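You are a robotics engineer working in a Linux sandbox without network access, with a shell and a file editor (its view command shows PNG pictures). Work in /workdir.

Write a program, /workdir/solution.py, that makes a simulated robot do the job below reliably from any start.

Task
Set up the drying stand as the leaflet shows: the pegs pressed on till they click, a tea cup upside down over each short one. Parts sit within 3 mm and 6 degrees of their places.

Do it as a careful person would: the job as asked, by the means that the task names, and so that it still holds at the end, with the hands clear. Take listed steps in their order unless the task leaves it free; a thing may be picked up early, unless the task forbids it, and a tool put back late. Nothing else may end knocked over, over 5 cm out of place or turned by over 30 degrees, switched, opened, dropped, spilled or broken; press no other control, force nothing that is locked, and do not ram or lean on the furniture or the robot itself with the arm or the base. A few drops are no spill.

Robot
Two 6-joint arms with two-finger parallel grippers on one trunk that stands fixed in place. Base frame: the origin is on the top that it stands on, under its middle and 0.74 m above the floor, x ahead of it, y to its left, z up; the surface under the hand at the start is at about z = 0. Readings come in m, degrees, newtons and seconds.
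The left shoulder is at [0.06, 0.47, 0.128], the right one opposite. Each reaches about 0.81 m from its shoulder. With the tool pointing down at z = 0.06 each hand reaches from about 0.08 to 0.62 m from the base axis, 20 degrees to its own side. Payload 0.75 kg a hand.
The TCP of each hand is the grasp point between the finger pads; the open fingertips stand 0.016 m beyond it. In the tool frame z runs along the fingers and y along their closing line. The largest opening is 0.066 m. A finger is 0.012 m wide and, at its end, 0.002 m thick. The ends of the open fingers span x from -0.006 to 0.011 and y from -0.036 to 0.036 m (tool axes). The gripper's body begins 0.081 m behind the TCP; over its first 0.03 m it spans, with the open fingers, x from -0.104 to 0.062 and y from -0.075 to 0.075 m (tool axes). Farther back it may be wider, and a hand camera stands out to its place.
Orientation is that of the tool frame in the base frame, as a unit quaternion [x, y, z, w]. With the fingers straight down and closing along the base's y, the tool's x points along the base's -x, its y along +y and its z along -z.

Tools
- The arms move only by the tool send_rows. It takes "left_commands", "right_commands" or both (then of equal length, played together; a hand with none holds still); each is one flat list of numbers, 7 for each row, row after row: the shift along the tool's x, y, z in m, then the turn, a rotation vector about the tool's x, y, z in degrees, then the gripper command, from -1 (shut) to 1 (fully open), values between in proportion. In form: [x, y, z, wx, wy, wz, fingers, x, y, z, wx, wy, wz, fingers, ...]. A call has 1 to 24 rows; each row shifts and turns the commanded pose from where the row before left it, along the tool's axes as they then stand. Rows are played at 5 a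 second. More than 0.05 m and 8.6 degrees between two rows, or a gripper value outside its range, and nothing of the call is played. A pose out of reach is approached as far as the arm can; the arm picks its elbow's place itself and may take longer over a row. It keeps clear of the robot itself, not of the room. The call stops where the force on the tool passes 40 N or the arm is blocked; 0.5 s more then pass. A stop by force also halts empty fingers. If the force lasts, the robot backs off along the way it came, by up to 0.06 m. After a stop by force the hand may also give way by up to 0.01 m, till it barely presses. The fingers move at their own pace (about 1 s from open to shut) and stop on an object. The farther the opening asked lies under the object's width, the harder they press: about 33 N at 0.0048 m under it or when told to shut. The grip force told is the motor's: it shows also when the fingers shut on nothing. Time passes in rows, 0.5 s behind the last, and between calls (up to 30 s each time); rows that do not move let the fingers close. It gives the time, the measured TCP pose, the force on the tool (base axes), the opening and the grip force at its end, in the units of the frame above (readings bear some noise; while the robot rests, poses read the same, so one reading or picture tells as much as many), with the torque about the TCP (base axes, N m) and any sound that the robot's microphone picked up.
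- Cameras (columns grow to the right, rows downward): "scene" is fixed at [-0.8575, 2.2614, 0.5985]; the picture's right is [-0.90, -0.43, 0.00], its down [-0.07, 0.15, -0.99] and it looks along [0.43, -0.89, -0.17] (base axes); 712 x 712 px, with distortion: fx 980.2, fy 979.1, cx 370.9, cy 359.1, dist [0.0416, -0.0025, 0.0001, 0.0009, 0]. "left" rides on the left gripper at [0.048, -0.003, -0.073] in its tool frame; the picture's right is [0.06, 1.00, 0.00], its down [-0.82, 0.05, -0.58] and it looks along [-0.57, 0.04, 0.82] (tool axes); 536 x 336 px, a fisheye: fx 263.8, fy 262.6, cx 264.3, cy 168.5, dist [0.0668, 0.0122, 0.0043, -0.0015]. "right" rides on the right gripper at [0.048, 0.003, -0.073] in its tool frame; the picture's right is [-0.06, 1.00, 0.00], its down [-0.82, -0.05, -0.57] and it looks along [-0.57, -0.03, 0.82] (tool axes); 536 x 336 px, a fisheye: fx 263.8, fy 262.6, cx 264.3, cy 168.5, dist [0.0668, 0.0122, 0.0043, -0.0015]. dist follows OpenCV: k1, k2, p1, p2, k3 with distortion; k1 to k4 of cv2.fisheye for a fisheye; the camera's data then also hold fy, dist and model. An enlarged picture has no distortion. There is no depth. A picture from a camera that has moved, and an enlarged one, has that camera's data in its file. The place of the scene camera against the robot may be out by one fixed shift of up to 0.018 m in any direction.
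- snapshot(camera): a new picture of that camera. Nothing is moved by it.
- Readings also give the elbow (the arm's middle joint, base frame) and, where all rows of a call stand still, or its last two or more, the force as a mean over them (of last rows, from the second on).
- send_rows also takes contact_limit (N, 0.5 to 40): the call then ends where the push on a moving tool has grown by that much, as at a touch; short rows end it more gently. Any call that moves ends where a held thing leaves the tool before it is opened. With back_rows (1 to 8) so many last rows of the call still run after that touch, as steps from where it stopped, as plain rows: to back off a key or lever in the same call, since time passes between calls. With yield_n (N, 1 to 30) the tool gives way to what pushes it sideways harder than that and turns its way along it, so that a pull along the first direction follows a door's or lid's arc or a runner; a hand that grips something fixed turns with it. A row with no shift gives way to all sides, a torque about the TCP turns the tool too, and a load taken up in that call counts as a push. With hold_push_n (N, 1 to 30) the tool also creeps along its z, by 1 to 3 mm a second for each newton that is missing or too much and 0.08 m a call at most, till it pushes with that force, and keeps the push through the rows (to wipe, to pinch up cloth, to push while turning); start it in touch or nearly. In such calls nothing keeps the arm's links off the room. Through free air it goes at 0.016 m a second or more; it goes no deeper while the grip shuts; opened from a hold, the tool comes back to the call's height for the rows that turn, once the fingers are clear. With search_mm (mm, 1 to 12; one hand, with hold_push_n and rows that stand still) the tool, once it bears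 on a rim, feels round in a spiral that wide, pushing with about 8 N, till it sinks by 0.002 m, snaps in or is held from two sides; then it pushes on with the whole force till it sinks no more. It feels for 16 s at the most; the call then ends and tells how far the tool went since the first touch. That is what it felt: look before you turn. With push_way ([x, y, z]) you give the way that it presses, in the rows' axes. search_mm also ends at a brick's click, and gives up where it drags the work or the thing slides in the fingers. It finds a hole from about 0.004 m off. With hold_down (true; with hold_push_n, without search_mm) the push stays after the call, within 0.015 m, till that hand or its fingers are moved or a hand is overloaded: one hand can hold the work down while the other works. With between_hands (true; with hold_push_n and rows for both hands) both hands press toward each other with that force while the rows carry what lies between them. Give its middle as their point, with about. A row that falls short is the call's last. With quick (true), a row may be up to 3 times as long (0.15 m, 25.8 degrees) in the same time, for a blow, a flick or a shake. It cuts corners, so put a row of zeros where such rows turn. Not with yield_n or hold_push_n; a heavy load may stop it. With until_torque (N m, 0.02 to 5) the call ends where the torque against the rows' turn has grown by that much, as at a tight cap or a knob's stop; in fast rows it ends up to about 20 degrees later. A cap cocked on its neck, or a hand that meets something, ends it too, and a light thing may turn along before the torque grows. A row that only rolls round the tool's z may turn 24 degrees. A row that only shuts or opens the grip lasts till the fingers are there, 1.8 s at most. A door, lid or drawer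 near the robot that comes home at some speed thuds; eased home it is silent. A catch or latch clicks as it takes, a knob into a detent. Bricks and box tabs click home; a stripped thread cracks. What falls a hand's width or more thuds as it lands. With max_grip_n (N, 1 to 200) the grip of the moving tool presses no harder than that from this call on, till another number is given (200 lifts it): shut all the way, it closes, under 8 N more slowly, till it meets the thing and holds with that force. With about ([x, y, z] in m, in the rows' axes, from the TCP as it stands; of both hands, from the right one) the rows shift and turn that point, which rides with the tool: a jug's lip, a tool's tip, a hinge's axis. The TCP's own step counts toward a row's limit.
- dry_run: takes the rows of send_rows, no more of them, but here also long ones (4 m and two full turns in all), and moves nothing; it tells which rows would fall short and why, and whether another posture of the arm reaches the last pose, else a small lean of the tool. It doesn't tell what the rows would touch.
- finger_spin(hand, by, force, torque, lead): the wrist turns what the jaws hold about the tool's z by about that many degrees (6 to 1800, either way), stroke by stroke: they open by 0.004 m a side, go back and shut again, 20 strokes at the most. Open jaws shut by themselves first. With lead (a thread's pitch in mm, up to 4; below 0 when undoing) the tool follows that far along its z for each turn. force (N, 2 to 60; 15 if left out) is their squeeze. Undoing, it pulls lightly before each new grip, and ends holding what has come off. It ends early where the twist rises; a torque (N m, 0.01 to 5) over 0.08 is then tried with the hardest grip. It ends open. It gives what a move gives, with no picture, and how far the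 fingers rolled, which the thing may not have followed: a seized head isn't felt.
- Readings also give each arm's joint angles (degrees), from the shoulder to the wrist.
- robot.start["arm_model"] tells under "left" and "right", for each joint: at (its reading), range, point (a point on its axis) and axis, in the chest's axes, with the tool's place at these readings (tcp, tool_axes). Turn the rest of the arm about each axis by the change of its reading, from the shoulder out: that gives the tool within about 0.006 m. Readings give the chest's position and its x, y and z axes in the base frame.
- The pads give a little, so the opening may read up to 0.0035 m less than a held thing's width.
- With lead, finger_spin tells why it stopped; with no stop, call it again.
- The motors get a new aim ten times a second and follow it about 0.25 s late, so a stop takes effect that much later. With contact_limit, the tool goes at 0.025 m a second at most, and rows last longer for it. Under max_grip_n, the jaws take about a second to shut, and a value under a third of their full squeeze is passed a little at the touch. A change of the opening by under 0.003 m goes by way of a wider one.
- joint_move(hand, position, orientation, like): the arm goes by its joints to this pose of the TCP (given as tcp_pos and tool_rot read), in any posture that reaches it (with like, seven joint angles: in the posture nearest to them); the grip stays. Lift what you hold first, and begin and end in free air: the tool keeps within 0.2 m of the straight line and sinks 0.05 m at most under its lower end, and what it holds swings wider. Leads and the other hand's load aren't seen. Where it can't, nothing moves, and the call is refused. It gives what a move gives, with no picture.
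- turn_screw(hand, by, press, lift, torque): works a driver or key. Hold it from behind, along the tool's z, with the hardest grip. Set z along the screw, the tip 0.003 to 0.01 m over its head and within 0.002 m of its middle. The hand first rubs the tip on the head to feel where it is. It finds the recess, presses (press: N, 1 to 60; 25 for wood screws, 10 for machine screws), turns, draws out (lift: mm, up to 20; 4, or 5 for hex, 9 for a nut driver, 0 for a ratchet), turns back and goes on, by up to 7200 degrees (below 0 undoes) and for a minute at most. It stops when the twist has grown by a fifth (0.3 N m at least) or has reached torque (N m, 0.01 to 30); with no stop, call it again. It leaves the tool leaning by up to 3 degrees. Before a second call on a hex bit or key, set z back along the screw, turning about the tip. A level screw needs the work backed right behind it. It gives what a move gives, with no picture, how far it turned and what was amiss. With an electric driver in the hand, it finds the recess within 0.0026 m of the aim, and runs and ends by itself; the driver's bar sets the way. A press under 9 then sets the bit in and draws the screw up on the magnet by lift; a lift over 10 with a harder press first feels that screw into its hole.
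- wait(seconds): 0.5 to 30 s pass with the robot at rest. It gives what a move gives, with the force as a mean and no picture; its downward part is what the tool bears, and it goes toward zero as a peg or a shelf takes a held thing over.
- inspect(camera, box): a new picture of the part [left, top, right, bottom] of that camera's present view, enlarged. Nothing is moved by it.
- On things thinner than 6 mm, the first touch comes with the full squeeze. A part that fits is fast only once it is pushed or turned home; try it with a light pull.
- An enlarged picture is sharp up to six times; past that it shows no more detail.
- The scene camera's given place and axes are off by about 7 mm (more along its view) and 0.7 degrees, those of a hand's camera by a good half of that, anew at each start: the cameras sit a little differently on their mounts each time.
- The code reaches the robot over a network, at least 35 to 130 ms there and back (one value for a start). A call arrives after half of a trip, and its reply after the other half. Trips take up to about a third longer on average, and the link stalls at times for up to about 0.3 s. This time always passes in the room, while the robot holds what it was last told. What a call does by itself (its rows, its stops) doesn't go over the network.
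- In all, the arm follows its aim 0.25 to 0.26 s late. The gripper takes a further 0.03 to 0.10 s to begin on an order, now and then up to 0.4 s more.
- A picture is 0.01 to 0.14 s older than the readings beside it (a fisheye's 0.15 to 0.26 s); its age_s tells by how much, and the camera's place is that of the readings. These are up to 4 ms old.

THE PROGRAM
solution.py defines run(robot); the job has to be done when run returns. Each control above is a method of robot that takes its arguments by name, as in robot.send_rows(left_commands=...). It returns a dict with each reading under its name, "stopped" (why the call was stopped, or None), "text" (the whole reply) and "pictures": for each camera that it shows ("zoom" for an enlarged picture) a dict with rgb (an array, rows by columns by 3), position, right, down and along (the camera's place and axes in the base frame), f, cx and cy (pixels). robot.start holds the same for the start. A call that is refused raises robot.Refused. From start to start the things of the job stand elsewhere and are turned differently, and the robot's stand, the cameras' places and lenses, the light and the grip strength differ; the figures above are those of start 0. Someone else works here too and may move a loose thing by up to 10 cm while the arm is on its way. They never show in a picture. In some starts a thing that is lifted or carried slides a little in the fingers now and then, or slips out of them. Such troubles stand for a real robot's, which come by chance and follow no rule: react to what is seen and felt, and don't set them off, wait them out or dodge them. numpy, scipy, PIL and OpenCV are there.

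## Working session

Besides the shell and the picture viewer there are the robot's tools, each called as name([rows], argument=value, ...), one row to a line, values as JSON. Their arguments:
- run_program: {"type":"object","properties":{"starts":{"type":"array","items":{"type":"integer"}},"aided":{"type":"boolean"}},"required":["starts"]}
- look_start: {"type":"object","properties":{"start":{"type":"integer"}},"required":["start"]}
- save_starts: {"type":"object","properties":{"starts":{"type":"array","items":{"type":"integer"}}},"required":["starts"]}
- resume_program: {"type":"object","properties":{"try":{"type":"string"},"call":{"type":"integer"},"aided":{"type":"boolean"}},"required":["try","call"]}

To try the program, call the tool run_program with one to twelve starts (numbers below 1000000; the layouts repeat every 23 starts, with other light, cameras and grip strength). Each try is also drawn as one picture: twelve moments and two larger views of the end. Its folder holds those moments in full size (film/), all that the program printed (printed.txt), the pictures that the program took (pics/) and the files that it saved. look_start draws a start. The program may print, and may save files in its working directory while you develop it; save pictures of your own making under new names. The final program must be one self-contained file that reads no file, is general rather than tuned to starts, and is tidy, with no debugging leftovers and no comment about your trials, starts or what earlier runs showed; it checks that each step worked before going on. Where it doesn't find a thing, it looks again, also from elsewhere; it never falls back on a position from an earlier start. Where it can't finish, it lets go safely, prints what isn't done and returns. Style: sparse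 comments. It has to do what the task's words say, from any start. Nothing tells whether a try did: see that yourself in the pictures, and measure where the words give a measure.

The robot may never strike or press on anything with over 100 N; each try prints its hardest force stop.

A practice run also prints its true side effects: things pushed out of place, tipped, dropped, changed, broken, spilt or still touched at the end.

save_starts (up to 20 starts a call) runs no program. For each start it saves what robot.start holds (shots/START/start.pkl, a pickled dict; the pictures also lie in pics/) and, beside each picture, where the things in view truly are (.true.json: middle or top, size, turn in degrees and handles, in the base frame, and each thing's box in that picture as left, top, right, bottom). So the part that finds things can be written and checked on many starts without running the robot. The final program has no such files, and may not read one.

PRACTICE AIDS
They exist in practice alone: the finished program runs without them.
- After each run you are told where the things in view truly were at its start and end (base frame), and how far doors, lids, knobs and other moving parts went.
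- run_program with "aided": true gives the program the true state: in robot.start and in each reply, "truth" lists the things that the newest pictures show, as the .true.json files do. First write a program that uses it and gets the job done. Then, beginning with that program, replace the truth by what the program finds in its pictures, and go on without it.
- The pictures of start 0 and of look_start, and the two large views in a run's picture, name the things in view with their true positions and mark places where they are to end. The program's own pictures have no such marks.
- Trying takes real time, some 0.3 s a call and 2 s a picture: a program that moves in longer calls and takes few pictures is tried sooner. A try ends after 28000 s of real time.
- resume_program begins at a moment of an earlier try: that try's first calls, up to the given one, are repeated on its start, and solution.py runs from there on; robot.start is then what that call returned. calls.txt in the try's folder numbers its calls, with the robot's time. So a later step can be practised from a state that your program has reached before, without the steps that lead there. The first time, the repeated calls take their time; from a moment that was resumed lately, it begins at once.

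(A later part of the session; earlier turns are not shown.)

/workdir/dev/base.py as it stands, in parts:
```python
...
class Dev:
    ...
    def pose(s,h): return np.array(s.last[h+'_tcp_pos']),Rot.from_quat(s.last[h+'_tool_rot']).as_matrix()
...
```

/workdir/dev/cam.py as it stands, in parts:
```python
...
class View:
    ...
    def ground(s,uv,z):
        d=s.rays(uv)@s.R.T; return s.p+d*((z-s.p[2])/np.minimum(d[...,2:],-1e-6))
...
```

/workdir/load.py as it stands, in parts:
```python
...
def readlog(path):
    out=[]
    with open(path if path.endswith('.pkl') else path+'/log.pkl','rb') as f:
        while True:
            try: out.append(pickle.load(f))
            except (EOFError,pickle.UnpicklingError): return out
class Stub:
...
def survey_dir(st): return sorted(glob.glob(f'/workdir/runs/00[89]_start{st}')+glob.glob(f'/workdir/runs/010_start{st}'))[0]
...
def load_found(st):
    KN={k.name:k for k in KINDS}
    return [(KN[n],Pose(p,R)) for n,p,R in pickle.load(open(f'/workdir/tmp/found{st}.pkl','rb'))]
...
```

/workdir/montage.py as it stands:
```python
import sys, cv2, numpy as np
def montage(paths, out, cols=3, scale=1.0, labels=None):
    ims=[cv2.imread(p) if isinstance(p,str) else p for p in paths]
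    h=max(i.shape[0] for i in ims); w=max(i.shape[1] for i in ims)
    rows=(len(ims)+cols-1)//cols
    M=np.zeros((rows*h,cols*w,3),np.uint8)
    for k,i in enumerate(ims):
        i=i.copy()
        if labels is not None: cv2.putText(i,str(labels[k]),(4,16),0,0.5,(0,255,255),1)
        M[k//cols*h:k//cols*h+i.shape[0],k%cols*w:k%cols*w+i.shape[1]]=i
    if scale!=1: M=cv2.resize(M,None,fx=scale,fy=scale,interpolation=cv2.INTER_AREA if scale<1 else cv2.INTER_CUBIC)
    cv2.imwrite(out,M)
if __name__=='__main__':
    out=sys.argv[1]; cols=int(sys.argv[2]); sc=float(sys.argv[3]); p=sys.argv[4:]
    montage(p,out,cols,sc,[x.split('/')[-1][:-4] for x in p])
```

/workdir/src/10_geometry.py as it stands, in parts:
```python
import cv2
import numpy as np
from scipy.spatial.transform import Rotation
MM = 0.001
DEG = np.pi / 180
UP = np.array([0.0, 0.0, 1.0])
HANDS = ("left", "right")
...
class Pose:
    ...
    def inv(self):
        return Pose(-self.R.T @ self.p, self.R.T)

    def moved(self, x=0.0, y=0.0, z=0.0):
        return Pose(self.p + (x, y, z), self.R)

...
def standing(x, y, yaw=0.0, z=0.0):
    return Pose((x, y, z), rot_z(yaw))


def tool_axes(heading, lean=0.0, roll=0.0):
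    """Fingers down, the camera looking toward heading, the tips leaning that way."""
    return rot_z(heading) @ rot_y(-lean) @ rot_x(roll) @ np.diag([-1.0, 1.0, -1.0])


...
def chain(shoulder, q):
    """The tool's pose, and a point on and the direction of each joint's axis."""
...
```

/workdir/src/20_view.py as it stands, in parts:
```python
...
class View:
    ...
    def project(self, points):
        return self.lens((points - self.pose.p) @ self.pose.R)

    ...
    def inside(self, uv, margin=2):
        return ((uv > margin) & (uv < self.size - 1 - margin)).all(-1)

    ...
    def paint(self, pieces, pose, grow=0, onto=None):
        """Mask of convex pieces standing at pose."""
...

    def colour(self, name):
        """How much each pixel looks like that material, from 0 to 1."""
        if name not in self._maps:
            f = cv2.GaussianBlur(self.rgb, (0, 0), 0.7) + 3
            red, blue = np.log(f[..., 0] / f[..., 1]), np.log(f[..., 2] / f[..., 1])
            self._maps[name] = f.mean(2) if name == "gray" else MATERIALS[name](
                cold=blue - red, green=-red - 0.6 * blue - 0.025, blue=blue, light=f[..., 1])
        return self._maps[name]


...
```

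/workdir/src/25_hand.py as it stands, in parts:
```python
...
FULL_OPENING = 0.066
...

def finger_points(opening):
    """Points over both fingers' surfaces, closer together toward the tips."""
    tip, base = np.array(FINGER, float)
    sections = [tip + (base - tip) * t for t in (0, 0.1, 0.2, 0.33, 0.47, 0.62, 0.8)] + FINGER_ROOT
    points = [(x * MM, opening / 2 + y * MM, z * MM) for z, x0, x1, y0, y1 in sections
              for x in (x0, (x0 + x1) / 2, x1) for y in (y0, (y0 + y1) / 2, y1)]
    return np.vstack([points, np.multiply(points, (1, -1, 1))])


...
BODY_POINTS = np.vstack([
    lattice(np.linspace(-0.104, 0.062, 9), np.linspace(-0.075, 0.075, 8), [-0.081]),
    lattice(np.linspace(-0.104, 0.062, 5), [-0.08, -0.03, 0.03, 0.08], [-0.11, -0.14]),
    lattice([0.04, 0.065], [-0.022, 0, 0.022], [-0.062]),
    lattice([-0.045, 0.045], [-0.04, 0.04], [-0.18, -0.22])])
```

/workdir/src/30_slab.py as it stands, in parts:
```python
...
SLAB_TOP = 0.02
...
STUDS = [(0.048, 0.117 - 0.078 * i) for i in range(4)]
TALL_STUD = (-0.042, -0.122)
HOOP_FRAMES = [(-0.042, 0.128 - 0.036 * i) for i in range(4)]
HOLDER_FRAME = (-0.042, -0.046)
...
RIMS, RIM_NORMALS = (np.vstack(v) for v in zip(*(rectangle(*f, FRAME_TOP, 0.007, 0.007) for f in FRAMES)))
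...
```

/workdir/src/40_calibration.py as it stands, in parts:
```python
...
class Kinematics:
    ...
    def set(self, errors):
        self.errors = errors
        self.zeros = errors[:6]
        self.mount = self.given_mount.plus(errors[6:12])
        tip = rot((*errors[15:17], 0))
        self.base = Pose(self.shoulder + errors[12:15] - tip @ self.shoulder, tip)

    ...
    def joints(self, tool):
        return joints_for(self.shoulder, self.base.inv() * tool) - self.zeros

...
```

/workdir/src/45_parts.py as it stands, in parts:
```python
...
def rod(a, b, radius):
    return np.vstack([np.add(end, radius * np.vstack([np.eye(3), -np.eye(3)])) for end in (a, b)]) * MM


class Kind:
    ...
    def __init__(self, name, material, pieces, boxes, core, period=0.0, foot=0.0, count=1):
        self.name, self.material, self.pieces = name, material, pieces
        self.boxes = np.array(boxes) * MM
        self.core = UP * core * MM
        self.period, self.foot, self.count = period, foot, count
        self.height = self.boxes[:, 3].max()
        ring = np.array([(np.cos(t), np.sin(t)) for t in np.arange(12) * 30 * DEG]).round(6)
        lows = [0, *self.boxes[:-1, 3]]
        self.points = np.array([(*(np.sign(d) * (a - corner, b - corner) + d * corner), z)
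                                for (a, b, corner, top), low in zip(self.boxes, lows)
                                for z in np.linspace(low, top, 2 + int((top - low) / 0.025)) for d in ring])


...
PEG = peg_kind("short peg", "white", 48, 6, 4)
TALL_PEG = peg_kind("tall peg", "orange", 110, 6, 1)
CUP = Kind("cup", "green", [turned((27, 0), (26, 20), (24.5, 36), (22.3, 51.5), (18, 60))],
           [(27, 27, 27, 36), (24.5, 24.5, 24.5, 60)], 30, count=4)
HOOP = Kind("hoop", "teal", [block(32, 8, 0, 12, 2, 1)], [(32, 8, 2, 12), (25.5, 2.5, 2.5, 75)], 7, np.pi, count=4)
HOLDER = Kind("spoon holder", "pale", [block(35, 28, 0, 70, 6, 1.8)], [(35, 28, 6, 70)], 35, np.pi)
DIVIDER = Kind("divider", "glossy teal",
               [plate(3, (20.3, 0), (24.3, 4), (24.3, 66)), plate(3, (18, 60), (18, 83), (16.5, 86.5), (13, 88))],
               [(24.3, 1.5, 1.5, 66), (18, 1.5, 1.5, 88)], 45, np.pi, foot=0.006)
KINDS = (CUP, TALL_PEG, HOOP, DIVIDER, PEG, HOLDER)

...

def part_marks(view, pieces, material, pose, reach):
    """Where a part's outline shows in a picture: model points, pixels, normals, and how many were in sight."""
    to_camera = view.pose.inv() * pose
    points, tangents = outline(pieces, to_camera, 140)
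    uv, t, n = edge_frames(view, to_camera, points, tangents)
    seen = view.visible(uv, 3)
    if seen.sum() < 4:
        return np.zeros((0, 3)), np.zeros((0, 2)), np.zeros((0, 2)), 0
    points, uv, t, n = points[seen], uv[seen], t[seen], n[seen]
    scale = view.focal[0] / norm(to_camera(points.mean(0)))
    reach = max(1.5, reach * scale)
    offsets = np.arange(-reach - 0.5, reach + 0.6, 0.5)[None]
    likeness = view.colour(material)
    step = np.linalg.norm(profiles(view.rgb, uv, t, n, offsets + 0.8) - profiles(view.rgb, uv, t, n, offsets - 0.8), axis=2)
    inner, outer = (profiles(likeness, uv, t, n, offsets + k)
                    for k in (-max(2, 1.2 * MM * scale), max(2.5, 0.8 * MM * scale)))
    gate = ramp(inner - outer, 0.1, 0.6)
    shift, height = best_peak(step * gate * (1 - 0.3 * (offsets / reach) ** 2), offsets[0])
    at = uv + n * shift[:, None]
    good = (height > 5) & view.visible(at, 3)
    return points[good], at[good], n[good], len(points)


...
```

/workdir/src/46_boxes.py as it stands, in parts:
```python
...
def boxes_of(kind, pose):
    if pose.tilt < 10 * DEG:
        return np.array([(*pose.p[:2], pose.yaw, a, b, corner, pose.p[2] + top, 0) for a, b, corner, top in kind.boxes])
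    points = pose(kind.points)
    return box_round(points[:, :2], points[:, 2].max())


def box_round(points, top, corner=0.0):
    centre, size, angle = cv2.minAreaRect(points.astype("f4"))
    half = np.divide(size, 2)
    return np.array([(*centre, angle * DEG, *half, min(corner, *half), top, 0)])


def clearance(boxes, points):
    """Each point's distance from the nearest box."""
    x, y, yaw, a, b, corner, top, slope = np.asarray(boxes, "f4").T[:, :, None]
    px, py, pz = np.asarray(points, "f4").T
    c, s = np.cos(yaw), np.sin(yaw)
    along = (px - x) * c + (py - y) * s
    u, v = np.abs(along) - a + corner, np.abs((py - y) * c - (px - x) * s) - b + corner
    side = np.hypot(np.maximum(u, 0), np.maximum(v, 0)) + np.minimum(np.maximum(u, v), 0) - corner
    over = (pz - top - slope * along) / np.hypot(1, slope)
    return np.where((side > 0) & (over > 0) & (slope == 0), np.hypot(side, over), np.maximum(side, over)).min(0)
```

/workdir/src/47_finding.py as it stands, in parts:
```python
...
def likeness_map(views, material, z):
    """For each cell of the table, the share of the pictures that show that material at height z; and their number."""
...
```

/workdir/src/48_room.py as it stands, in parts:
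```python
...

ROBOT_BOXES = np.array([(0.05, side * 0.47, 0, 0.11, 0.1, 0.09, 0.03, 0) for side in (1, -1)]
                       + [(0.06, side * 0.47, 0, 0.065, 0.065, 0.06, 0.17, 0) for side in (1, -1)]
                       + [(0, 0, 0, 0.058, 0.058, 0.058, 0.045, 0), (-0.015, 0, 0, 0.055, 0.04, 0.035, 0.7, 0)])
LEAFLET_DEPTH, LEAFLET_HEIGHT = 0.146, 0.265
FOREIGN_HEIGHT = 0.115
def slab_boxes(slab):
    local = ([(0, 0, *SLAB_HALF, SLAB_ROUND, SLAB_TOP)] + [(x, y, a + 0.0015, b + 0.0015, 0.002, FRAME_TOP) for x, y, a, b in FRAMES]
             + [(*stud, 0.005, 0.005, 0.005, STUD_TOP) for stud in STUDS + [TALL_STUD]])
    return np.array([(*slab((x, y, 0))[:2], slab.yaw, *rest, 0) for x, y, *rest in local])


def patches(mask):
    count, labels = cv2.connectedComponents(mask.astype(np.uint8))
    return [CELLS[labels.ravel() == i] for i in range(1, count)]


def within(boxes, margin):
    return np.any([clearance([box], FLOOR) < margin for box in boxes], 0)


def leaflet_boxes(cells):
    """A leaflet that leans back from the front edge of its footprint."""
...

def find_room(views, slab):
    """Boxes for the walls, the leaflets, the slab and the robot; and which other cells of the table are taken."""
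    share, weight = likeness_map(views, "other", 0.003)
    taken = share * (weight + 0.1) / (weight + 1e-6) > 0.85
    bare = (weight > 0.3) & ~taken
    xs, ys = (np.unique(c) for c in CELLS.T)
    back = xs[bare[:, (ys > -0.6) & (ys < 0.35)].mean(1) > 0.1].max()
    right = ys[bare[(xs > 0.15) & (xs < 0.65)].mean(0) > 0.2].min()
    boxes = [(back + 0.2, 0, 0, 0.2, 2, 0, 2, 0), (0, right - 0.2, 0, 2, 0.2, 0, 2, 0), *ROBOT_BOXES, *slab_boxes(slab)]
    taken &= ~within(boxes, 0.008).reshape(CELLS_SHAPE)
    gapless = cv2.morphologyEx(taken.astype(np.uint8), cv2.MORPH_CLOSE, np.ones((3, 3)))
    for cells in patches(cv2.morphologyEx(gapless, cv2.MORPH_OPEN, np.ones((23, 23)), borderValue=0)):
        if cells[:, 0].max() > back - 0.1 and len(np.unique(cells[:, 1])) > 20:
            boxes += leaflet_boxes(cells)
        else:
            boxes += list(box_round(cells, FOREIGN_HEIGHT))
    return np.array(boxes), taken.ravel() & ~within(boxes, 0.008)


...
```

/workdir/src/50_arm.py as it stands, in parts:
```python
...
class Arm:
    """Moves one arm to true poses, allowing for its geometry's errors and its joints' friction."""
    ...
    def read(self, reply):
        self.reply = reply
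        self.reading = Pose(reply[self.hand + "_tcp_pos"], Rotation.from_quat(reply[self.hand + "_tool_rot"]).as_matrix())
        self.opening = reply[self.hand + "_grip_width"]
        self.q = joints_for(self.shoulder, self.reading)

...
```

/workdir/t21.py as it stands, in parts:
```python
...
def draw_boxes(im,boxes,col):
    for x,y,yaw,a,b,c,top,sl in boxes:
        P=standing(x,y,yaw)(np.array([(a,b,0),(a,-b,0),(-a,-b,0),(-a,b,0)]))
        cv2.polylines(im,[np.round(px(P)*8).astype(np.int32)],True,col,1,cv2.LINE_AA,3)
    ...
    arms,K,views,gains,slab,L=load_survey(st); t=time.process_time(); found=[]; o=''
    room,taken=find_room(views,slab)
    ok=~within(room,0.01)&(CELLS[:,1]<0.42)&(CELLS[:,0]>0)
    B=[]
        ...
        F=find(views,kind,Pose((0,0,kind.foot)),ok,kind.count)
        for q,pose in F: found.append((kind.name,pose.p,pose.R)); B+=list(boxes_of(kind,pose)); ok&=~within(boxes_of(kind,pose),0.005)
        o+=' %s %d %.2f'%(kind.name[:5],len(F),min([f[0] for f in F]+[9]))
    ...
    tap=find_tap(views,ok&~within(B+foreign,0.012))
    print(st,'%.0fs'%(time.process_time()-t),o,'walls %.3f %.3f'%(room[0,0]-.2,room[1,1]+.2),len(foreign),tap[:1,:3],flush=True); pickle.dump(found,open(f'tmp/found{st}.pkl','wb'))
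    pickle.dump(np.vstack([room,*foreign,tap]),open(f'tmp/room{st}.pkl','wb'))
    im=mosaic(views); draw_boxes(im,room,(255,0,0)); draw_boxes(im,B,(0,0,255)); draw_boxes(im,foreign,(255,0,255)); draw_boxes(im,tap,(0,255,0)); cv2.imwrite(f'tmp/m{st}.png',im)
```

View /workdir/tmp/a.png

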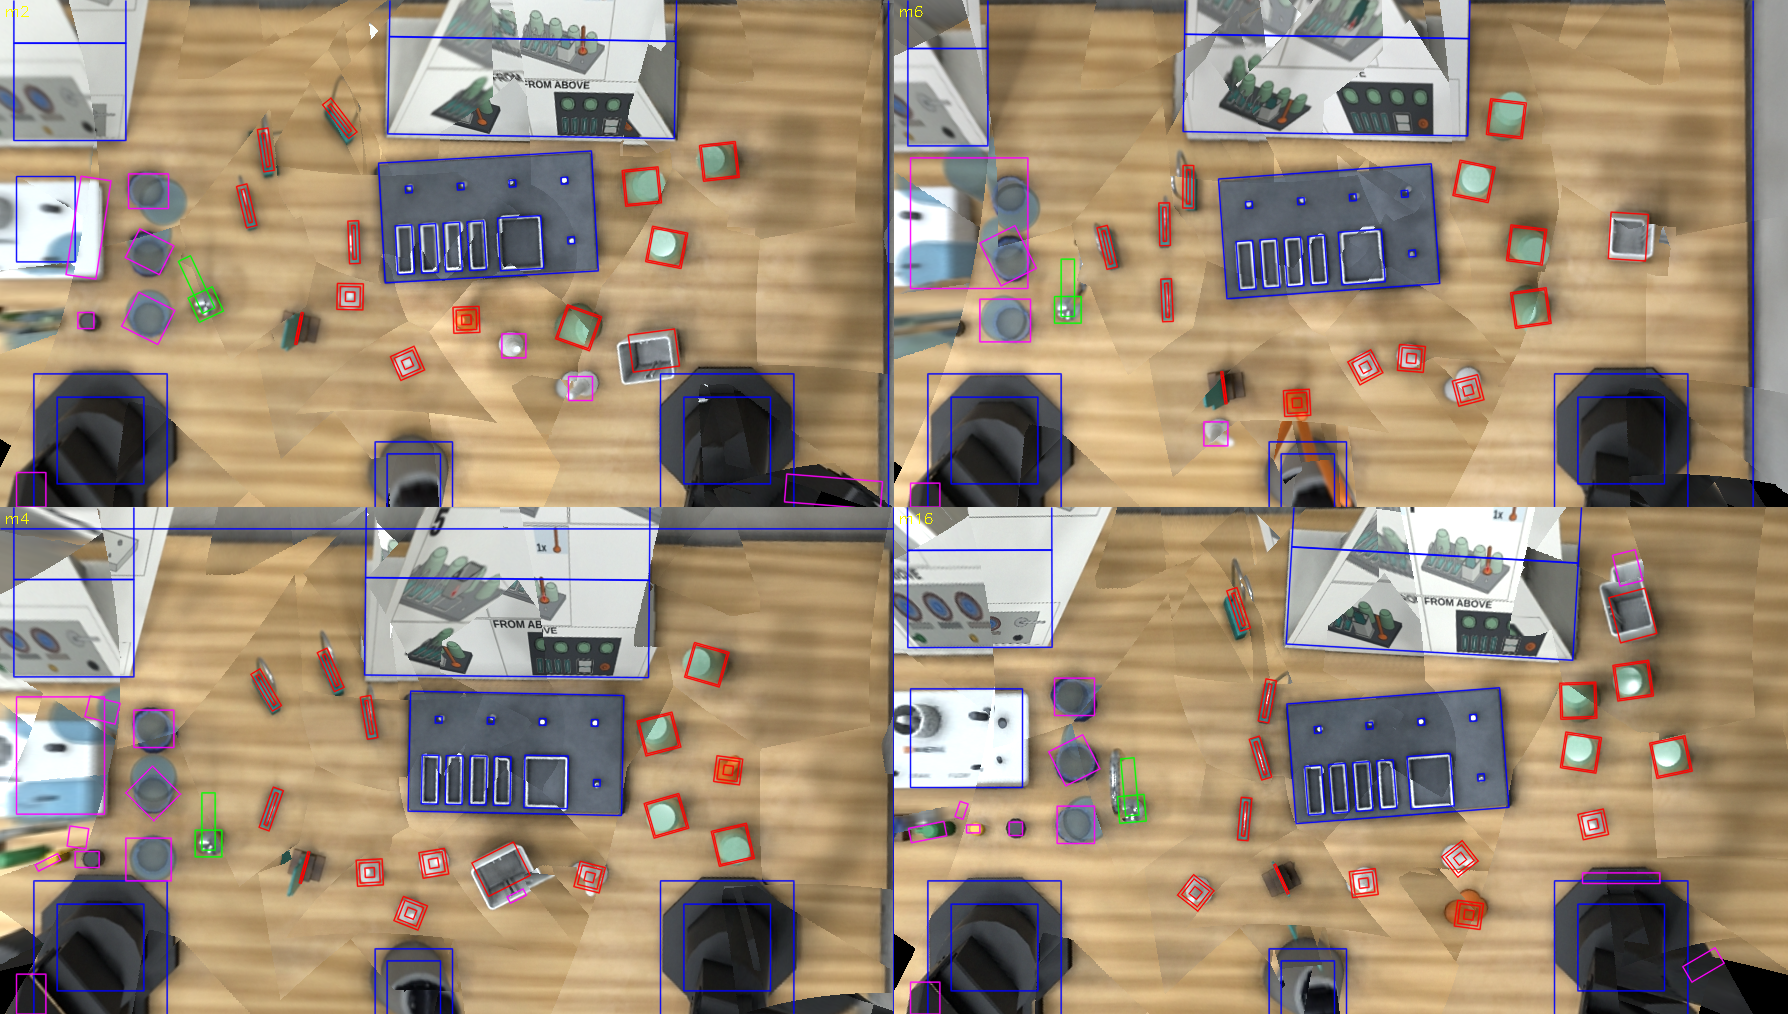

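```bash
cd /workdir; export OMP_NUM_THREADS=1 OPENBLAS_NUM_THREADS=1
python - <<'E'
s=open('src/10_geometry.py').read()
s=s.replace('import cv2\n','import copy\nfrom collections import namedtuple\nfrom itertools import permutations\n\nimport cv2\n',1)
open('src/10_geometry.py','w').write(s)
s=open('src/20_view.py').read()
s=s.replace('''    def colour(self, name):''','''    def without(self, things):
        """The same picture with those things masked."""
        view = copy.copy(self)
        for thing in things:
            if self.inside(self.project(thing.pose.p), -150):
                view.hidden = self.paint(thing.kind.cover, thing.pose, 2, view.hidden)
        return view

    def colour(self, name):''')
open('src/20_view.py','w').write(s)
s=open('src/45_parts.py').read()
a=s.index('SPOUT = '); b=s.index('def part_marks')
s=s[:a]+'''
class Thing:
    def __init__(self, kind, pose):
        self.kind, self.pose = kind, pose
        self.place = None


'''+s[b:]
s=s.replace('KINDS = (CUP, TALL_PEG, HOOP, DIVIDER, PEG, HOLDER)','''WIRE = [(-23, 0, 12), (-23, 0, 58), (-15, 0, 70), (0, 0, 73), (15, 0, 70), (23, 0, 58), (23, 0, 12)]
HOOP.cover = HOOP.pieces + [rod(a, b, 3) for a, b in zip(WIRE, WIRE[1:])]
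KINDS = (CUP, TALL_PEG, HOOP, DIVIDER, HOLDER, PEG)''')
s=s.replace('''        self.boxes = np.array(boxes) * MM
''','''        self.cover = pieces
        self.boxes = np.array(boxes) * MM
''')
open('src/45_parts.py','w').write(s)
s=open('src/48_room.py').read()
a=s.index('ROBOT_BOXES'); b=s.index('LEAFLET_DEPTH,')
s=s[:a]+'''ROBOT_BOXES = np.array([(0, side * 0.47, 0, 0.168, 0.106, 0.085, 0.025, 0) for side in (1, -1)]
                       + [(0.06, side * 0.47, 0, 0.065, 0.065, 0.06, 0.17, 0) for side in (1, -1)]
                       + [(0, 0, 0, 0.058, 0.058, 0.058, 0.045, 0), (-0.015, 0, 0, 0.055, 0.04, 0.035, 0.7, 0)])
'''+s[b:]
a=s.index('def find_room')
s=s[:a]+'''def ground(views):
    """Which cells of the table are taken, and which are bare."""
    share, weight = likeness_map(views, "other", 0.003)
    taken = share * (weight + 0.1) / (weight + 1e-6) > 0.85
    return taken & (weight > 0.3), ~taken & (weight > 0.3)


def find_room(views, slab):
    """Boxes for the walls, the robot, the leaflets and other large things."""
    taken, bare = ground(views)
    xs, ys = (np.unique(c) for c in CELLS.T)
    back = xs[bare[:, (ys > -0.6) & (ys < 0.35)].mean(1) > 0.1].max()
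    right = ys[bare[(xs > 0.15) & (xs < 0.65)].mean(0) > 0.2].min()
    boxes = [(back + 0.2, 0, 0, 0.2, 2, 0, 2, 0), (0, right - 0.2, 0, 2, 0.2, 0, 2, 0), *ROBOT_BOXES]
    taken &= ~within([*boxes, slab_boxes(slab)[0]], 0.008).reshape(CELLS_SHAPE)
    gapless = cv2.morphologyEx(taken.astype(np.uint8), cv2.MORPH_CLOSE, np.ones((3, 3)))
    for cells in patches(cv2.morphologyEx(gapless, cv2.MORPH_OPEN, np.ones((23, 23)), borderValue=0)):
        if cells[:, 0].max() > back - 0.1:
            boxes += leaflet_boxes(cells)
        else:
            boxes += list(box_round(cells, FOREIGN_HEIGHT))
    return np.array(boxes)


def find_foreign(views, known):
    """Boxes for whatever else stands on the table. The chrome tap mirrors the wood: only its dome stands out."""
    open_cells = (~within(known, 0.012) & (CELLS[:, 0] > 0.03)).reshape(CELLS_SHAPE)
    boxes = [box_round(cells, FOREIGN_HEIGHT, 0.02)[0] for cells in patches(ground(views)[0] & open_cells) if len(cells) > 20]
    open_cells &= ~within([*known, *boxes], 0.015).reshape(CELLS_SHAPE) & (CELLS[:, 1] > 0.1).reshape(CELLS_SHAPE)
    domes = cv2.GaussianBlur((likeness_map(views, "other", 0.032)[0] * open_cells) ** 2, (0, 0), 1.5)
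    if domes.max() > 0.4:
        x, y = CELLS[domes.argmax()]
        boxes += [(x, y, 0, 0.02, 0.02, 0.02, 0.04, 0), (x + 0.033, y, 0, 0.043, 0.013, 0.01, 0.156, 0)]
    return np.reshape(boxes, (-1, 8))


def stand_box(divider):
    return (*divider.p[:2], divider.yaw, 0.021, 0.026, 0.002, 0.021, 0)
'''
open('src/48_room.py','w').write(s)
s=open('t21.py').read()
s=s.replace('room,taken=find_room(views,slab)','room=find_room(views,slab)').replace("ok=~within(room,0.01)","ok=~within([*room,slab_boxes(slab)[0]],0.01)")
s=s.replace('B=[]','B=[]; T=[]').replace('found.append((kind.name,pose.p,pose.R));','found.append((kind.name,pose.p,pose.R)); T.append(Thing(kind,pose));')
a=s.index('    taken&='); b=s.index('    print(st,')
s=s[:a]+'''    stand=[stand_box(t.pose) for t in T if t.kind is DIVIDER]
    foreign=find_foreign([v.without(T) for v in views],[*room,slab_boxes(slab)[0],*B,*stand]); tap=foreign[-2:]
'''+s[b:]
s=s.replace('np.vstack([room,*foreign,tap])','np.vstack([room,foreign,*stand])').replace('draw_boxes(im,B,(0,0,255))','draw_boxes(im,B+stand,(0,0,255))')
open('t21.py','w').write(s)
E
(python t21.py 0 1 2 3 4 5 6 7 8 9 10 11 > tmp/o1 2>&1 & python t21.py 12 13 14 15 16 17 18 19 20 21 22 > tmp/o2 2>&1; wait); cat tmp/o1 tmp/o2 | cut -c1-150; python montage.py tmp/a.png 3 0.7 tmp/m{3,5,7,8,14,15,17,18,20}.png
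```

```text
0 11s  cup 4 0.85 tall  1 0.92 hoop 4 0.84 divid 1 0.79 spoon 1 0.80 short 4 0.80 walls 0.736 -0.768 8 [[0.27 0.26 0.  ]]
1 10s  cup 4 0.85 tall  1 0.87 hoop 4 0.77 divid 1 0.81 spoon 1 0.84 short 4 0.92 walls 0.744 -0.708 8 [[0.26 0.31 0.  ]]
2 10s  cup 4 0.86 tall  1 0.93 hoop 4 0.72 divid 1 0.81 spoon 1 0.80 short 4 0.74 walls 0.736 -0.712 8 [[0.26 0.31 0.  ]]
3 8s  cup 4 0.84 tall  1 0.92 hoop 4 0.79 divid 1 0.81 spoon 1 0.76 short 4 0.92 walls 0.740 -0.664 10 [[0.26 0.36 0.  ]]
4 10s  cup 4 0.83 tall  1 0.90 hoop 4 0.77 divid 1 0.79 spoon 1 0.88 short 4 0.87 walls 0.688 -0.720 10 [[0.22 0.31 0.  ]]
5 10s  cup 4 0.83 tall  1 0.88 hoop 4 0.76 divid 1 0.83 spoon 1 0.86 short 4 0.86 walls 0.748 -0.760 10 [[0.27 0.26 0.  ]]
6 9s  cup 4 0.86 tall  1 0.90 hoop 4 0.81 divid 1 0.78 spoon 1 0.85 short 4 0.81 walls 0.736 -0.668 8 [[0.26 0.36 0.  ]]
7 11s  cup 4 0.85 tall  1 0.91 hoop 4 0.71 divid 1 0.79 spoon 1 0.79 short 4 0.90 walls 0.736 -0.764 9 [[0.26 0.26 0.  ]]
8 10s  cup 4 0.81 tall  1 0.87 hoop 4 0.79 divid 1 0.80 spoon 1 0.78 short 4 0.91 walls 0.744 -0.664 10 [[0.26 0.36 0.  ]]
9 9s  cup 4 0.81 tall  1 0.93 hoop 4 0.81 divid 1 0.85 spoon 1 0.91 short 4 0.88 walls 0.740 -0.668 8 [[0.26 0.36 0.  ]]
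10 10s  cup 4 0.84 tall  1 0.93 hoop 4 0.76 divid 1 0.80 spoon 1 0.83 short 4 0.87 walls 0.732 -0.764 10 [[0.26 0.26 0.  ]]
11 10s  cup 4 0.82 tall  1 0.90 hoop 4 0.81 divid 1 0.80 spoon 1 0.82 short 4 0.88 walls 0.728 -0.764 9 [[0.26 0.26 0.  ]]
12 8s  cup 4 0.86 tall  1 0.93 hoop 4 0.74 divid 1 0.79 spoon 1 0.77 short 4 0.81 walls 0.736 -0.668 6 [[0.26 0.36 0.  ]]
13 9s  cup 4 0.74 tall  1 0.90 hoop 4 0.75 divid 1 0.79 spoon 1 0.71 short 4 0.89 walls 0.744 -0.760 8 [[0.26 0.26 0.  ]]
14 9s  cup 4 0.86 tall  1 0.91 hoop 4 0.76 divid 1 0.81 spoon 1 0.80 short 4 0.91 walls 0.736 -0.800 8 [[0.26 0.21 0.  ]]
15 10s  cup 4 0.85 tall  1 0.95 hoop 4 0.74 divid 1 0.75 spoon 1 0.69 short 4 0.85 walls 0.736 -0.664 7 [[0.26 0.36 0.  ]]
16 9s  cup 4 0.86 tall  1 0.90 hoop 4 0.79 divid 1 0.86 spoon 1 0.88 short 4 0.89 walls 0.748 -0.760 12 [[0.27 0.26 0.  ]]
17 10s  cup 4 0.82 tall  1 0.94 hoop 4 0.76 divid 1 0.85 spoon 1 0.72 short 4 0.90 walls 0.744 -0.664 8 [[0.27 0.36 0.  ]]
18 10s  cup 4 0.80 tall  1 0.93 hoop 4 0.79 divid 1 0.80 spoon 1 0.64 short 4 0.86 walls 0.740 -0.712 9 [[0.26 0.31 0.  ]]
19 8s  cup 4 0.78 tall  1 0.94 hoop 4 0.71 divid 1 0.74 spoon 1 0.80 short 4 0.85 walls 0.736 -0.668 7 [[0.26 0.36 0.  ]]
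20 9s  cup 4 0.84 tall  1 0.86 hoop 4 0.81 divid 1 0.83 spoon 1 0.85 short 4 0.91 walls 0.740 -0.764 10 [[0.26 0.26 0.  ]]
21 9s  cup 4 0.83 tall  1 0.90 hoop 4 0.76 divid 1 0.79 spoon 1 0.80 short 4 0.91 walls 0.732 -0.764 7 [[0.26 0.26 0.  ]]
22 9s  cup 4 0.85 tall  1 0.91 hoop 4 0.84 divid 1 0.79 spoon 1 0.81 short 4 0.91 walls 0.740 -0.716 10 [[0.27 0.31 0.  ]]
```

View /workdir/tmp/a.png

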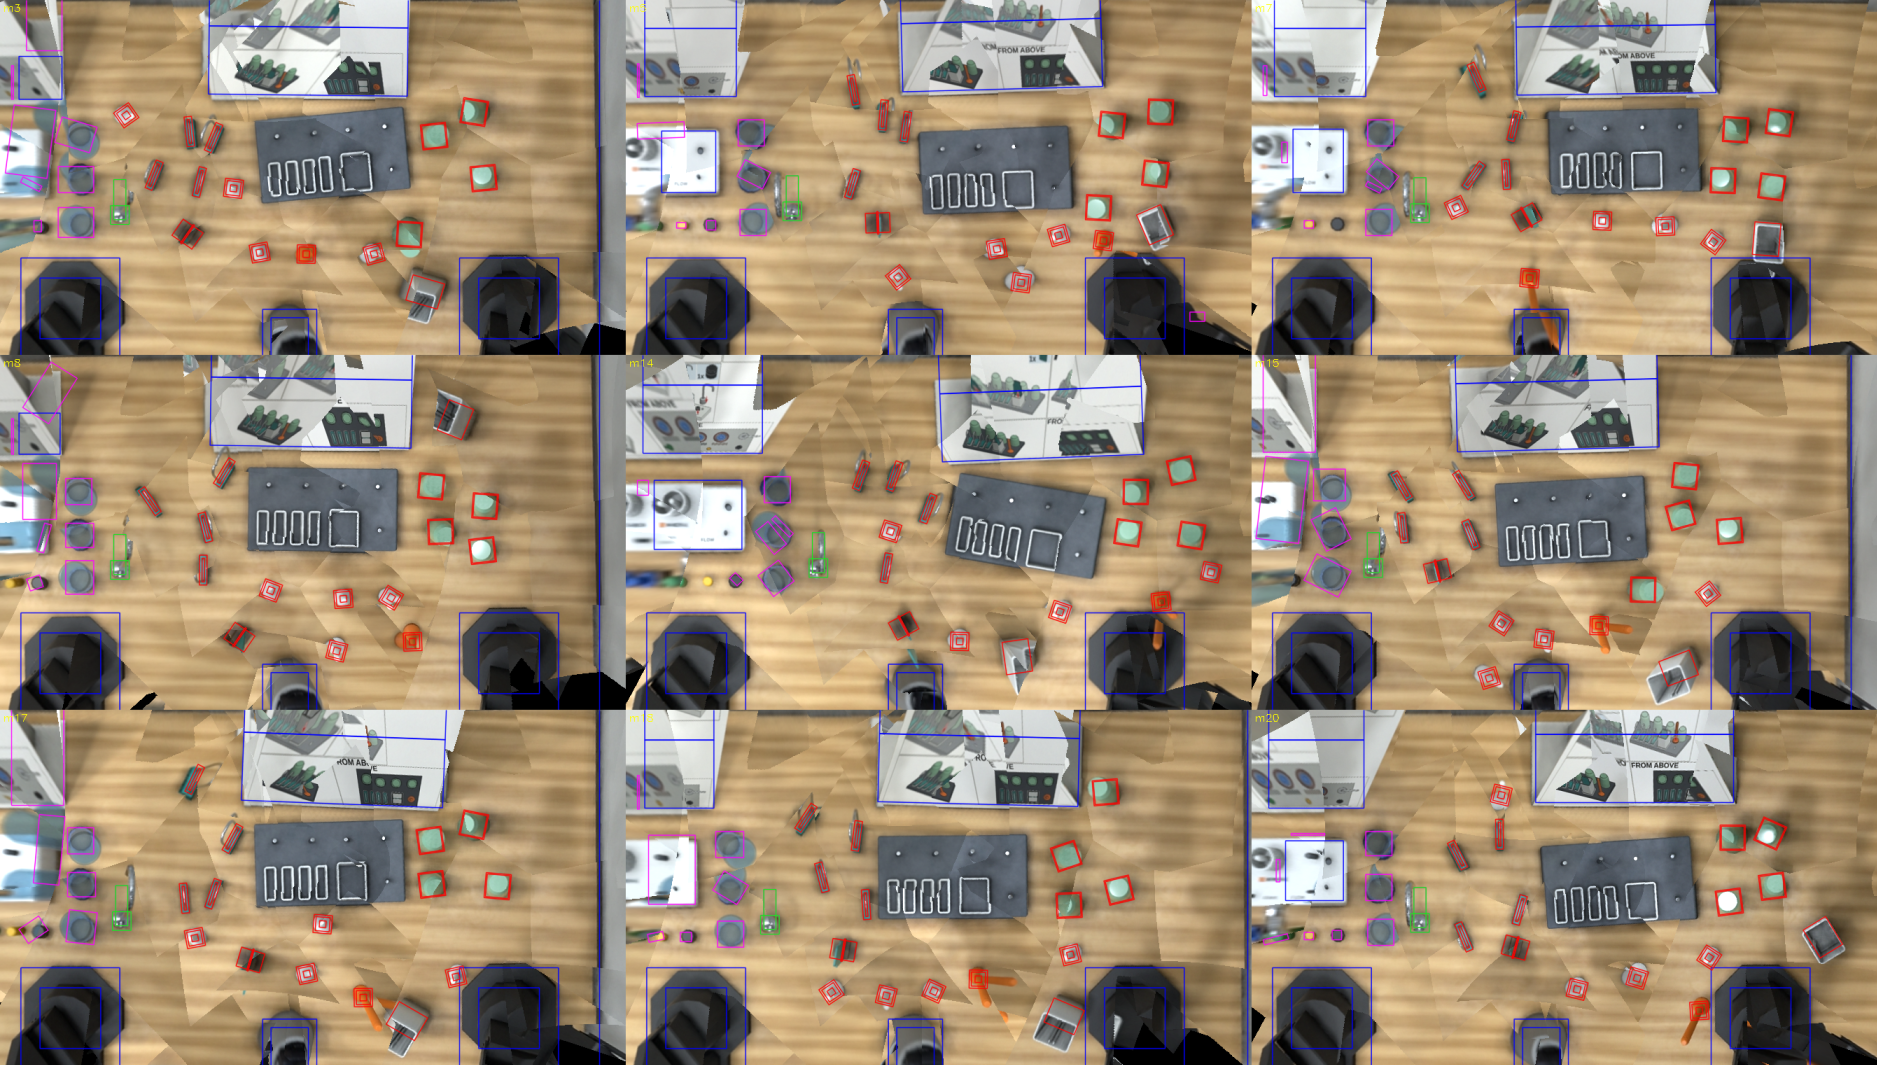

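```bash
cd /workdir; export OMP_NUM_THREADS=1 OPENBLAS_NUM_THREADS=1
python - <<'E'
s=open('src/48_room.py').read()
s=s.replace('''    boxes = [box_round(cells, FOREIGN_HEIGHT, 0.02)[0] for cells in patches(ground(views)[0] & open_cells) if len(cells) > 20]
''','''    boxes = [box_round(cells, LEAFLET_HEIGHT if np.ptp(cells[:, 0]) > 0.15 else FOREIGN_HEIGHT, 0.02)[0]
             for cells in patches(ground(views)[0] & open_cells) if len(cells) > 20]
''')
open('src/48_room.py','w').write(s)
E
cat > src/60_plan.py <<'E'
# ------------------------------------------------------------------- planning

# A grip: its height on the part, the hand's heading against the part's length, the width held, and a handicap.
Grip = namedtuple("Grip", "height turn width handicap")
GRIPS = {
    PEG: [Grip(0.031, 0, 0.014, 0)],
    TALL_PEG: [Grip(0.07, 0, 0.014, 0)],
    CUP: [Grip(0.038, 0, 0.049, 0)],
    HOOP: [Grip(0.045, 90 * DEG, 0.051, 0), Grip(0.069, 0, 0.005, 2)],
    HOLDER: [Grip(0.055, 0, 0.056, 0)],
    DIVIDER: [Grip(0.075, 0, 0.003, 0), Grip(0.075, 90 * DEG, 0.036, 2)],
}
LEANS = np.array([-15, 0, 12, 24, 35, 45, 55]) * DEG
PINCH = np.array([3, 0, 8]) * MM
STAND_OFF = 0.065
HOVER = 0.035
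NO_WAY = 100.0
Move = namedtuple("Move", "cost arm grip lean source target")


def gap_for(grip):
    return min(grip.width + 0.024, FULL_OPENING)


def grasp_pose(part, grip, lean):
    axes = part.R @ tool_axes(grip.turn, lean)
    return Pose(part(UP * grip.height) - axes @ PINCH, axes)


def backed_off(tool, distance=STAND_OFF):
    return tool.moved(*(tool.R[:, 2] * -distance))


def room_for(arm, tools, gap, boxes, load=()):
    """The least distance of the fingers, the gripper, the arm's links and a load from the boxes and the table."""
    hand = np.vstack([finger_points(gap), BODY_POINTS, *load])
    thick = np.r_[np.where(hand[:, 2] < -0.06, 0.004, 0), np.full(6, 0.04)]
    least = np.inf
    for tool in tools:
        elbow, wrist = chain(arm.shoulder, arm.kinematics.joints(tool) + arm.kinematics.zeros)[1][2:4]
        points = np.vstack([tool(hand), np.linspace(wrist, elbow, 6)])
        near = boxes[clearance(boxes, tool.p[None] * (1, 1, 0), each=True)[:, 0] < 0.45]
        near = near[near[:, 6] + near[:, 7] * near[:, 3] > points[:, 2].min() - 0.04]
        free = np.minimum(clearance(near, points), points[:, 2] + 0.002) if len(near) else points[:, 2]
        least = min(least, (free - thick).min())
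    return least


def frames_in_sight(arm, tool, slab):
    """Roughly the share of the slab's frames that the hand's camera sees past the fingers."""
    q = (tool * arm.kinematics.mount).inv()(slab(RIMS))
    across, down = np.arctan2(q[:, :2], q[:, 2:]).T / DEG
    return np.mean((np.abs(across) < np.where(down < -8, 52, 10)) & (np.abs(down) < 33))


def turns_of(kind, pose):
    """The poses in which the part looks the same."""
    if pose.tilt > 45 * DEG and not kind.period:
        level = np.arctan2(-pose.R[2, 1], -pose.R[2, 0])
        return [pose * standing(0, 0, level + a) for a in (0, np.pi)]
    return [pose * standing(0, 0, a) for a in np.arange(0, 2 * np.pi - 1e-6, kind.period or 15 * DEG)]


def stance(arm, kind, pose, grip, lean, boxes, slab=None):
    """The cost of taking a part there with that grip, or of setting it on the slab, and the part's pose that goes with it."""
    rated = []
    for part in turns_of(kind, pose):
        tool = grasp_pose(part, grip, lean)
        above = [tool.moved(z=HOVER), backed_off(tool)]
        slack = min(arm.slack(t) for t in (tool, *above))
        if slack > 0 and tool.R[2, 2] < -0.4:
            cost = 2 * (1 - min(slack, 0.03) / 0.03) ** 2 + (arm.kinematics.joints(tool)[3] / (50 * DEG)) ** 2
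            if slab is not None:
                cost += 1.5 * (1 - min(frames_in_sight(arm, above[0], slab), 0.4) / 0.4) ** 2
            rated.append((cost, part, [tool, backed_off(tool, STAND_OFF / 2), above[1]]))
    best = (NO_WAY, pose)
    for cost, part, tools in sorted(rated, key=lambda r: r[0]):
        if cost >= best[0]:
            break
        room = room_for(arm, tools[:1], gap_for(grip), boxes)
        if room > 0.003 and lean:
            room = min(room, room_for(arm, tools[1:], gap_for(grip), boxes))
        cost += 6 * (1 - min(room, 0.016) / 0.016) ** 2
        if room > 0.003 and cost < best[0]:
            best = (cost, part)
    return best


def stances(arms, kind, pose, boxes, slab=None):
    return {(arm, grip, lean): stance(arm, kind, pose, grip, lean, boxes, slab)
            for arm in arms for grip in GRIPS[kind] for lean in LEANS}


def best_move(sources, targets):
    """The cheapest way to carry a part, given the stances at both ends."""
    return min((Move(source[0] + targets[key][0] + key[1].handicap + (key[2] / (32 * DEG)) ** 2, *key, source[1], targets[key][1])
                for key, source in sources.items()), key=lambda move: move.cost)


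def places_for(kind):
    """Where the parts of a kind go in the slab's frame, in an order that keeps the hand clear of those before."""
    spots = {PEG: STUDS, CUP: STUDS, HOOP: HOOP_FRAMES[::-1], TALL_PEG: [TALL_STUD]}.get(kind, [HOLDER_FRAME])
    if kind is DIVIDER:
        return [standing(*HOLDER_FRAME, 90 * DEG, SLAB_TOP + 0.003)]
    return [standing(*spot, z=SLAB_TOP) for spot in spots]


E
python - <<'E'
s=open('/workdir/src/46_boxes.py').read()
s=s.replace('def clearance(boxes, points):\n    """Each point\'s distance from the nearest box."""','def clearance(boxes, points, each=False):\n    """Each point\'s distance from the nearest box, or from each."""')
s=s.replace('''    return np.where((side > 0) & (over > 0) & (slope == 0), np.hypot(side, over), np.maximum(side, over)).min(0)''','''    apart = np.where((side > 0) & (over > 0) & (slope == 0), np.hypot(side, over), np.maximum(side, over))
    return apart if each else apart.min(0)''')
open('/workdir/src/46_boxes.py','w').write(s)
s=open('/workdir/src/25_hand.py').read()
s=s.replace('def finger_points(opening):','@lru_cache(maxsize=16)\ndef finger_points(opening):')
open('/workdir/src/25_hand.py','w').write(s)
s=open('/workdir/src/10_geometry.py').read()
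s=s.replace('from itertools','from functools import lru_cache\nfrom itertools')
open('/workdir/src/10_geometry.py','w').write(s)
E
cat > t26.py <<'E'
exec(open('load.py').read())
ORDER=(PEG,CUP,HOOP,HOLDER,DIVIDER,TALL_PEG)
for st in map(int,sys.argv[1:]):
    L=readlog(survey_dir(st))[:1]; arms=[Arm(Stub(L[0][2]),h) for h in HANDS]
    c=pickle.load(open(f'/workdir/tmp/cal{st}.pkl','rb')); slab=Pose(*c['slab'])
    for a in arms: a.kinematics.set(c[a.hand])
    T=[Thing(k,p) for k,p in load_found(st)]; room=np.vstack([pickle.load(open(f'tmp/room{st}.pkl','rb')),slab_boxes(slab)])
    ob=lambda t: np.vstack([room]+[boxes_of(o.kind,o.pose) for o in T if o is not t])
    t0=time.process_time(); o=''
    for kind in ORDER:
        P=places_for(kind); o+=' |'
        while P:
            loose=[t for t in T if t.kind is kind and t.place is None]
            S=[stances(arms,kind,t.pose,ob(t)) for t in loose]; G=[stances(arms,kind,slab*p,ob(None) if len(loose)>1 else ob(loose[0]),slab) for p in P]
            M=[[best_move(s,g) for g in G] for s in S]
            pm=min(permutations(range(len(P))),key=lambda pm:sum(M[i][j].cost*(1.5 if j==0 else 1) for j,i in enumerate(pm)))
            m=M[pm[0]][0]; t=loose[pm[0]]; t.place=P.pop(0); t.pose=slab*t.place
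            o+=' %s%s%d:%.0f'%(m.arm.hand[0].upper(),'*' if m.grip.handicap else '',round(m.lean/DEG),m.cost) if m.cost<NO_WAY else ' XXX(%.0f,%.0f)'%(min(v[0] for v in S[pm[0]].values()),min(v[0] for v in G[0].values()))
    print(st,'%.0fs'%(time.process_time()-t0),o,flush=True)
E
(python t26.py 0 1 2 3 4 5 6 7 8 9 10 11 > tmp/o1 2>&1 & python t26.py 12 13 14 15 16 17 18 19 20 21 22 > tmp/o2 2>&1; wait); cat tmp/o1 tmp/o2
```

```text
0 22s  | R-15:0 R0:0 R0:0 R12:0 | R-15:0 R0:0 R0:0 R0:0 | R*-15:3 L35:2 L-15:1 L*35:8 | R0:0 | XXX(0,100) | R0:0
1 18s  | L24:1 R12:0 R0:0 R0:0 | R-15:1 R12:0 R0:0 R0:0 | L35:2 L24:1 L-15:0 L*35:10 | R0:0 | XXX(0,100) | R0:0
2 14s  | L-15:1 R12:0 R0:0 R0:0 | R-15:2 R12:0 R0:0 R0:0 | R24:2 L24:1 L-15:0 L12:0 | R-15:1 | XXX(0,100) | R0:0
3 10s  | L12:0 R12:0 R0:0 R24:2 | R24:2 R12:0 R0:0 R0:0 | L24:1 L-15:0 L12:0 L35:3 | R0:0 | XXX(0,100) | R0:0
4 11s  | R12:0 R0:0 R-15:0 R0:0 | R12:0 R0:0 R0:0 R0:0 | L35:5 L24:1 L-15:1 L12:0 | R0:0 | XXX(0,100) | R0:0
5 10s  | R12:0 R0:0 R0:0 R0:0 | R12:0 R0:0 R0:0 R0:0 | L35:4 L35:2 L24:2 L-15:0 | R0:0 | XXX(0,100) | R0:0
6 10s  | L0:0 L-15:0 R12:0 R0:0 | R35:3 R24:1 R-15:0 R0:0 | L12:0 L0:0 L0:0 L35:2 | R0:0 | XXX(0,100) | R-15:0
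7 10s  | R12:0 R0:0 R0:0 R35:6 | R-15:0 R0:0 R0:0 R0:0 | R24:4 L35:3 L35:3 L24:1 | R0:0 | XXX(0,100) | R0:0
8 11s  | L12:0 R-15:0 R0:0 R0:0 | R35:3 R-15:0 R0:0 R0:0 | L-15:1 L-15:0 L12:0 L0:0 | R0:2 | XXX(0,100) | R0:0
9 10s  | L-15:0 R12:0 R0:0 R0:0 | R-15:1 R12:0 R0:0 R0:0 | L24:1 L-15:0 L12:0 L12:0 | R0:0 | XXX(0,100) | R0:0
10 11s  | L24:1 R12:0 R0:0 R0:0 | R-15:1 R12:0 R0:0 R0:0 | R0:0 L24:1 L-15:1 L12:0 | R0:0 | XXX(0,100) | R0:0
11 10s  | R12:0 R0:0 R0:0 R0:0 | R12:0 R0:0 R0:0 R0:0 | R12:0 R35:7 L35:3 XXX(0,0) | R0:0 | XXX(0,100) | R0:0
12 24s  | L12:0 R-15:0 R0:0 XXX(100,0) | R24:2 R12:0 R0:0 R0:0 | L-15:2 L12:0 L12:0 L*-15:5 | R0:0 | XXX(0,100) | R0:0
13 18s  | R-15:0 R0:0 R0:0 R0:0 | R12:0 R0:0 R0:0 R0:0 | R35:2 R24:2 R12:2 L24:1 | R0:0 | XXX(0,100) | R0:0
14 13s  | R0:0 R0:0 R0:0 R-15:2 | R0:0 R0:0 R0:0 R0:0 | R12:0 R12:0 XXX(0,0) L35:3 | R0:0 | XXX(0,100) | R-15:0
15 10s  | L-15:0 R12:0 R-15:0 R0:0 | R24:2 R12:0 R0:0 R0:0 | L-15:0 L12:0 L0:0 L-15:2 | R0:0 | XXX(0,100) | R0:0
16 10s  | L-15:0 R0:0 R0:0 R12:0 | R-15:0 R0:0 R0:0 R0:0 | L35:2 L24:1 L-15:0 L12:0 | R35:3 | XXX(0,100) | R0:0
17 10s  | L12:0 R-15:0 R0:0 R0:0 | R24:2 R12:0 R0:0 R0:0 | L24:1 L-15:0 L12:0 L*24:5 | R0:0 | XXX(0,100) | R0:0
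18 10s  | L12:0 R-15:0 R0:0 R0:0 | R24:2 R-15:0 R0:0 R0:0 | L-15:1 L12:0 L0:0 L0:0 | R0:1 | XXX(0,100) | R0:0
19 10s  | L-15:0 R-15:1 R0:0 R24:1 | R24:2 R12:0 R0:0 R0:0 | L-15:1 L12:0 L0:0 L-15:1 | R0:0 | XXX(0,100) | R0:0
20 10s  | L35:2 R0:0 R0:0 R0:0 | R12:0 R0:0 R0:0 R0:0 | R12:4 L24:3 L-15:1 L-15:1 | R0:0 | XXX(0,100) | R-15:0
21 10s  | R-15:0 R12:0 R0:0 R0:0 | R-15:0 R12:0 R0:0 R0:0 | R-15:0 R24:5 L24:1 L-15:0 | R0:0 | XXX(0,100) | R0:0
22 10s  | L24:1 R12:0 R0:0 R0:0 | R-15:1 R12:0 R0:0 R0:0 | R35:2 L24:1 L-15:3 L*24:5 | R0:0 | XXX(0,100) | R0:0
```

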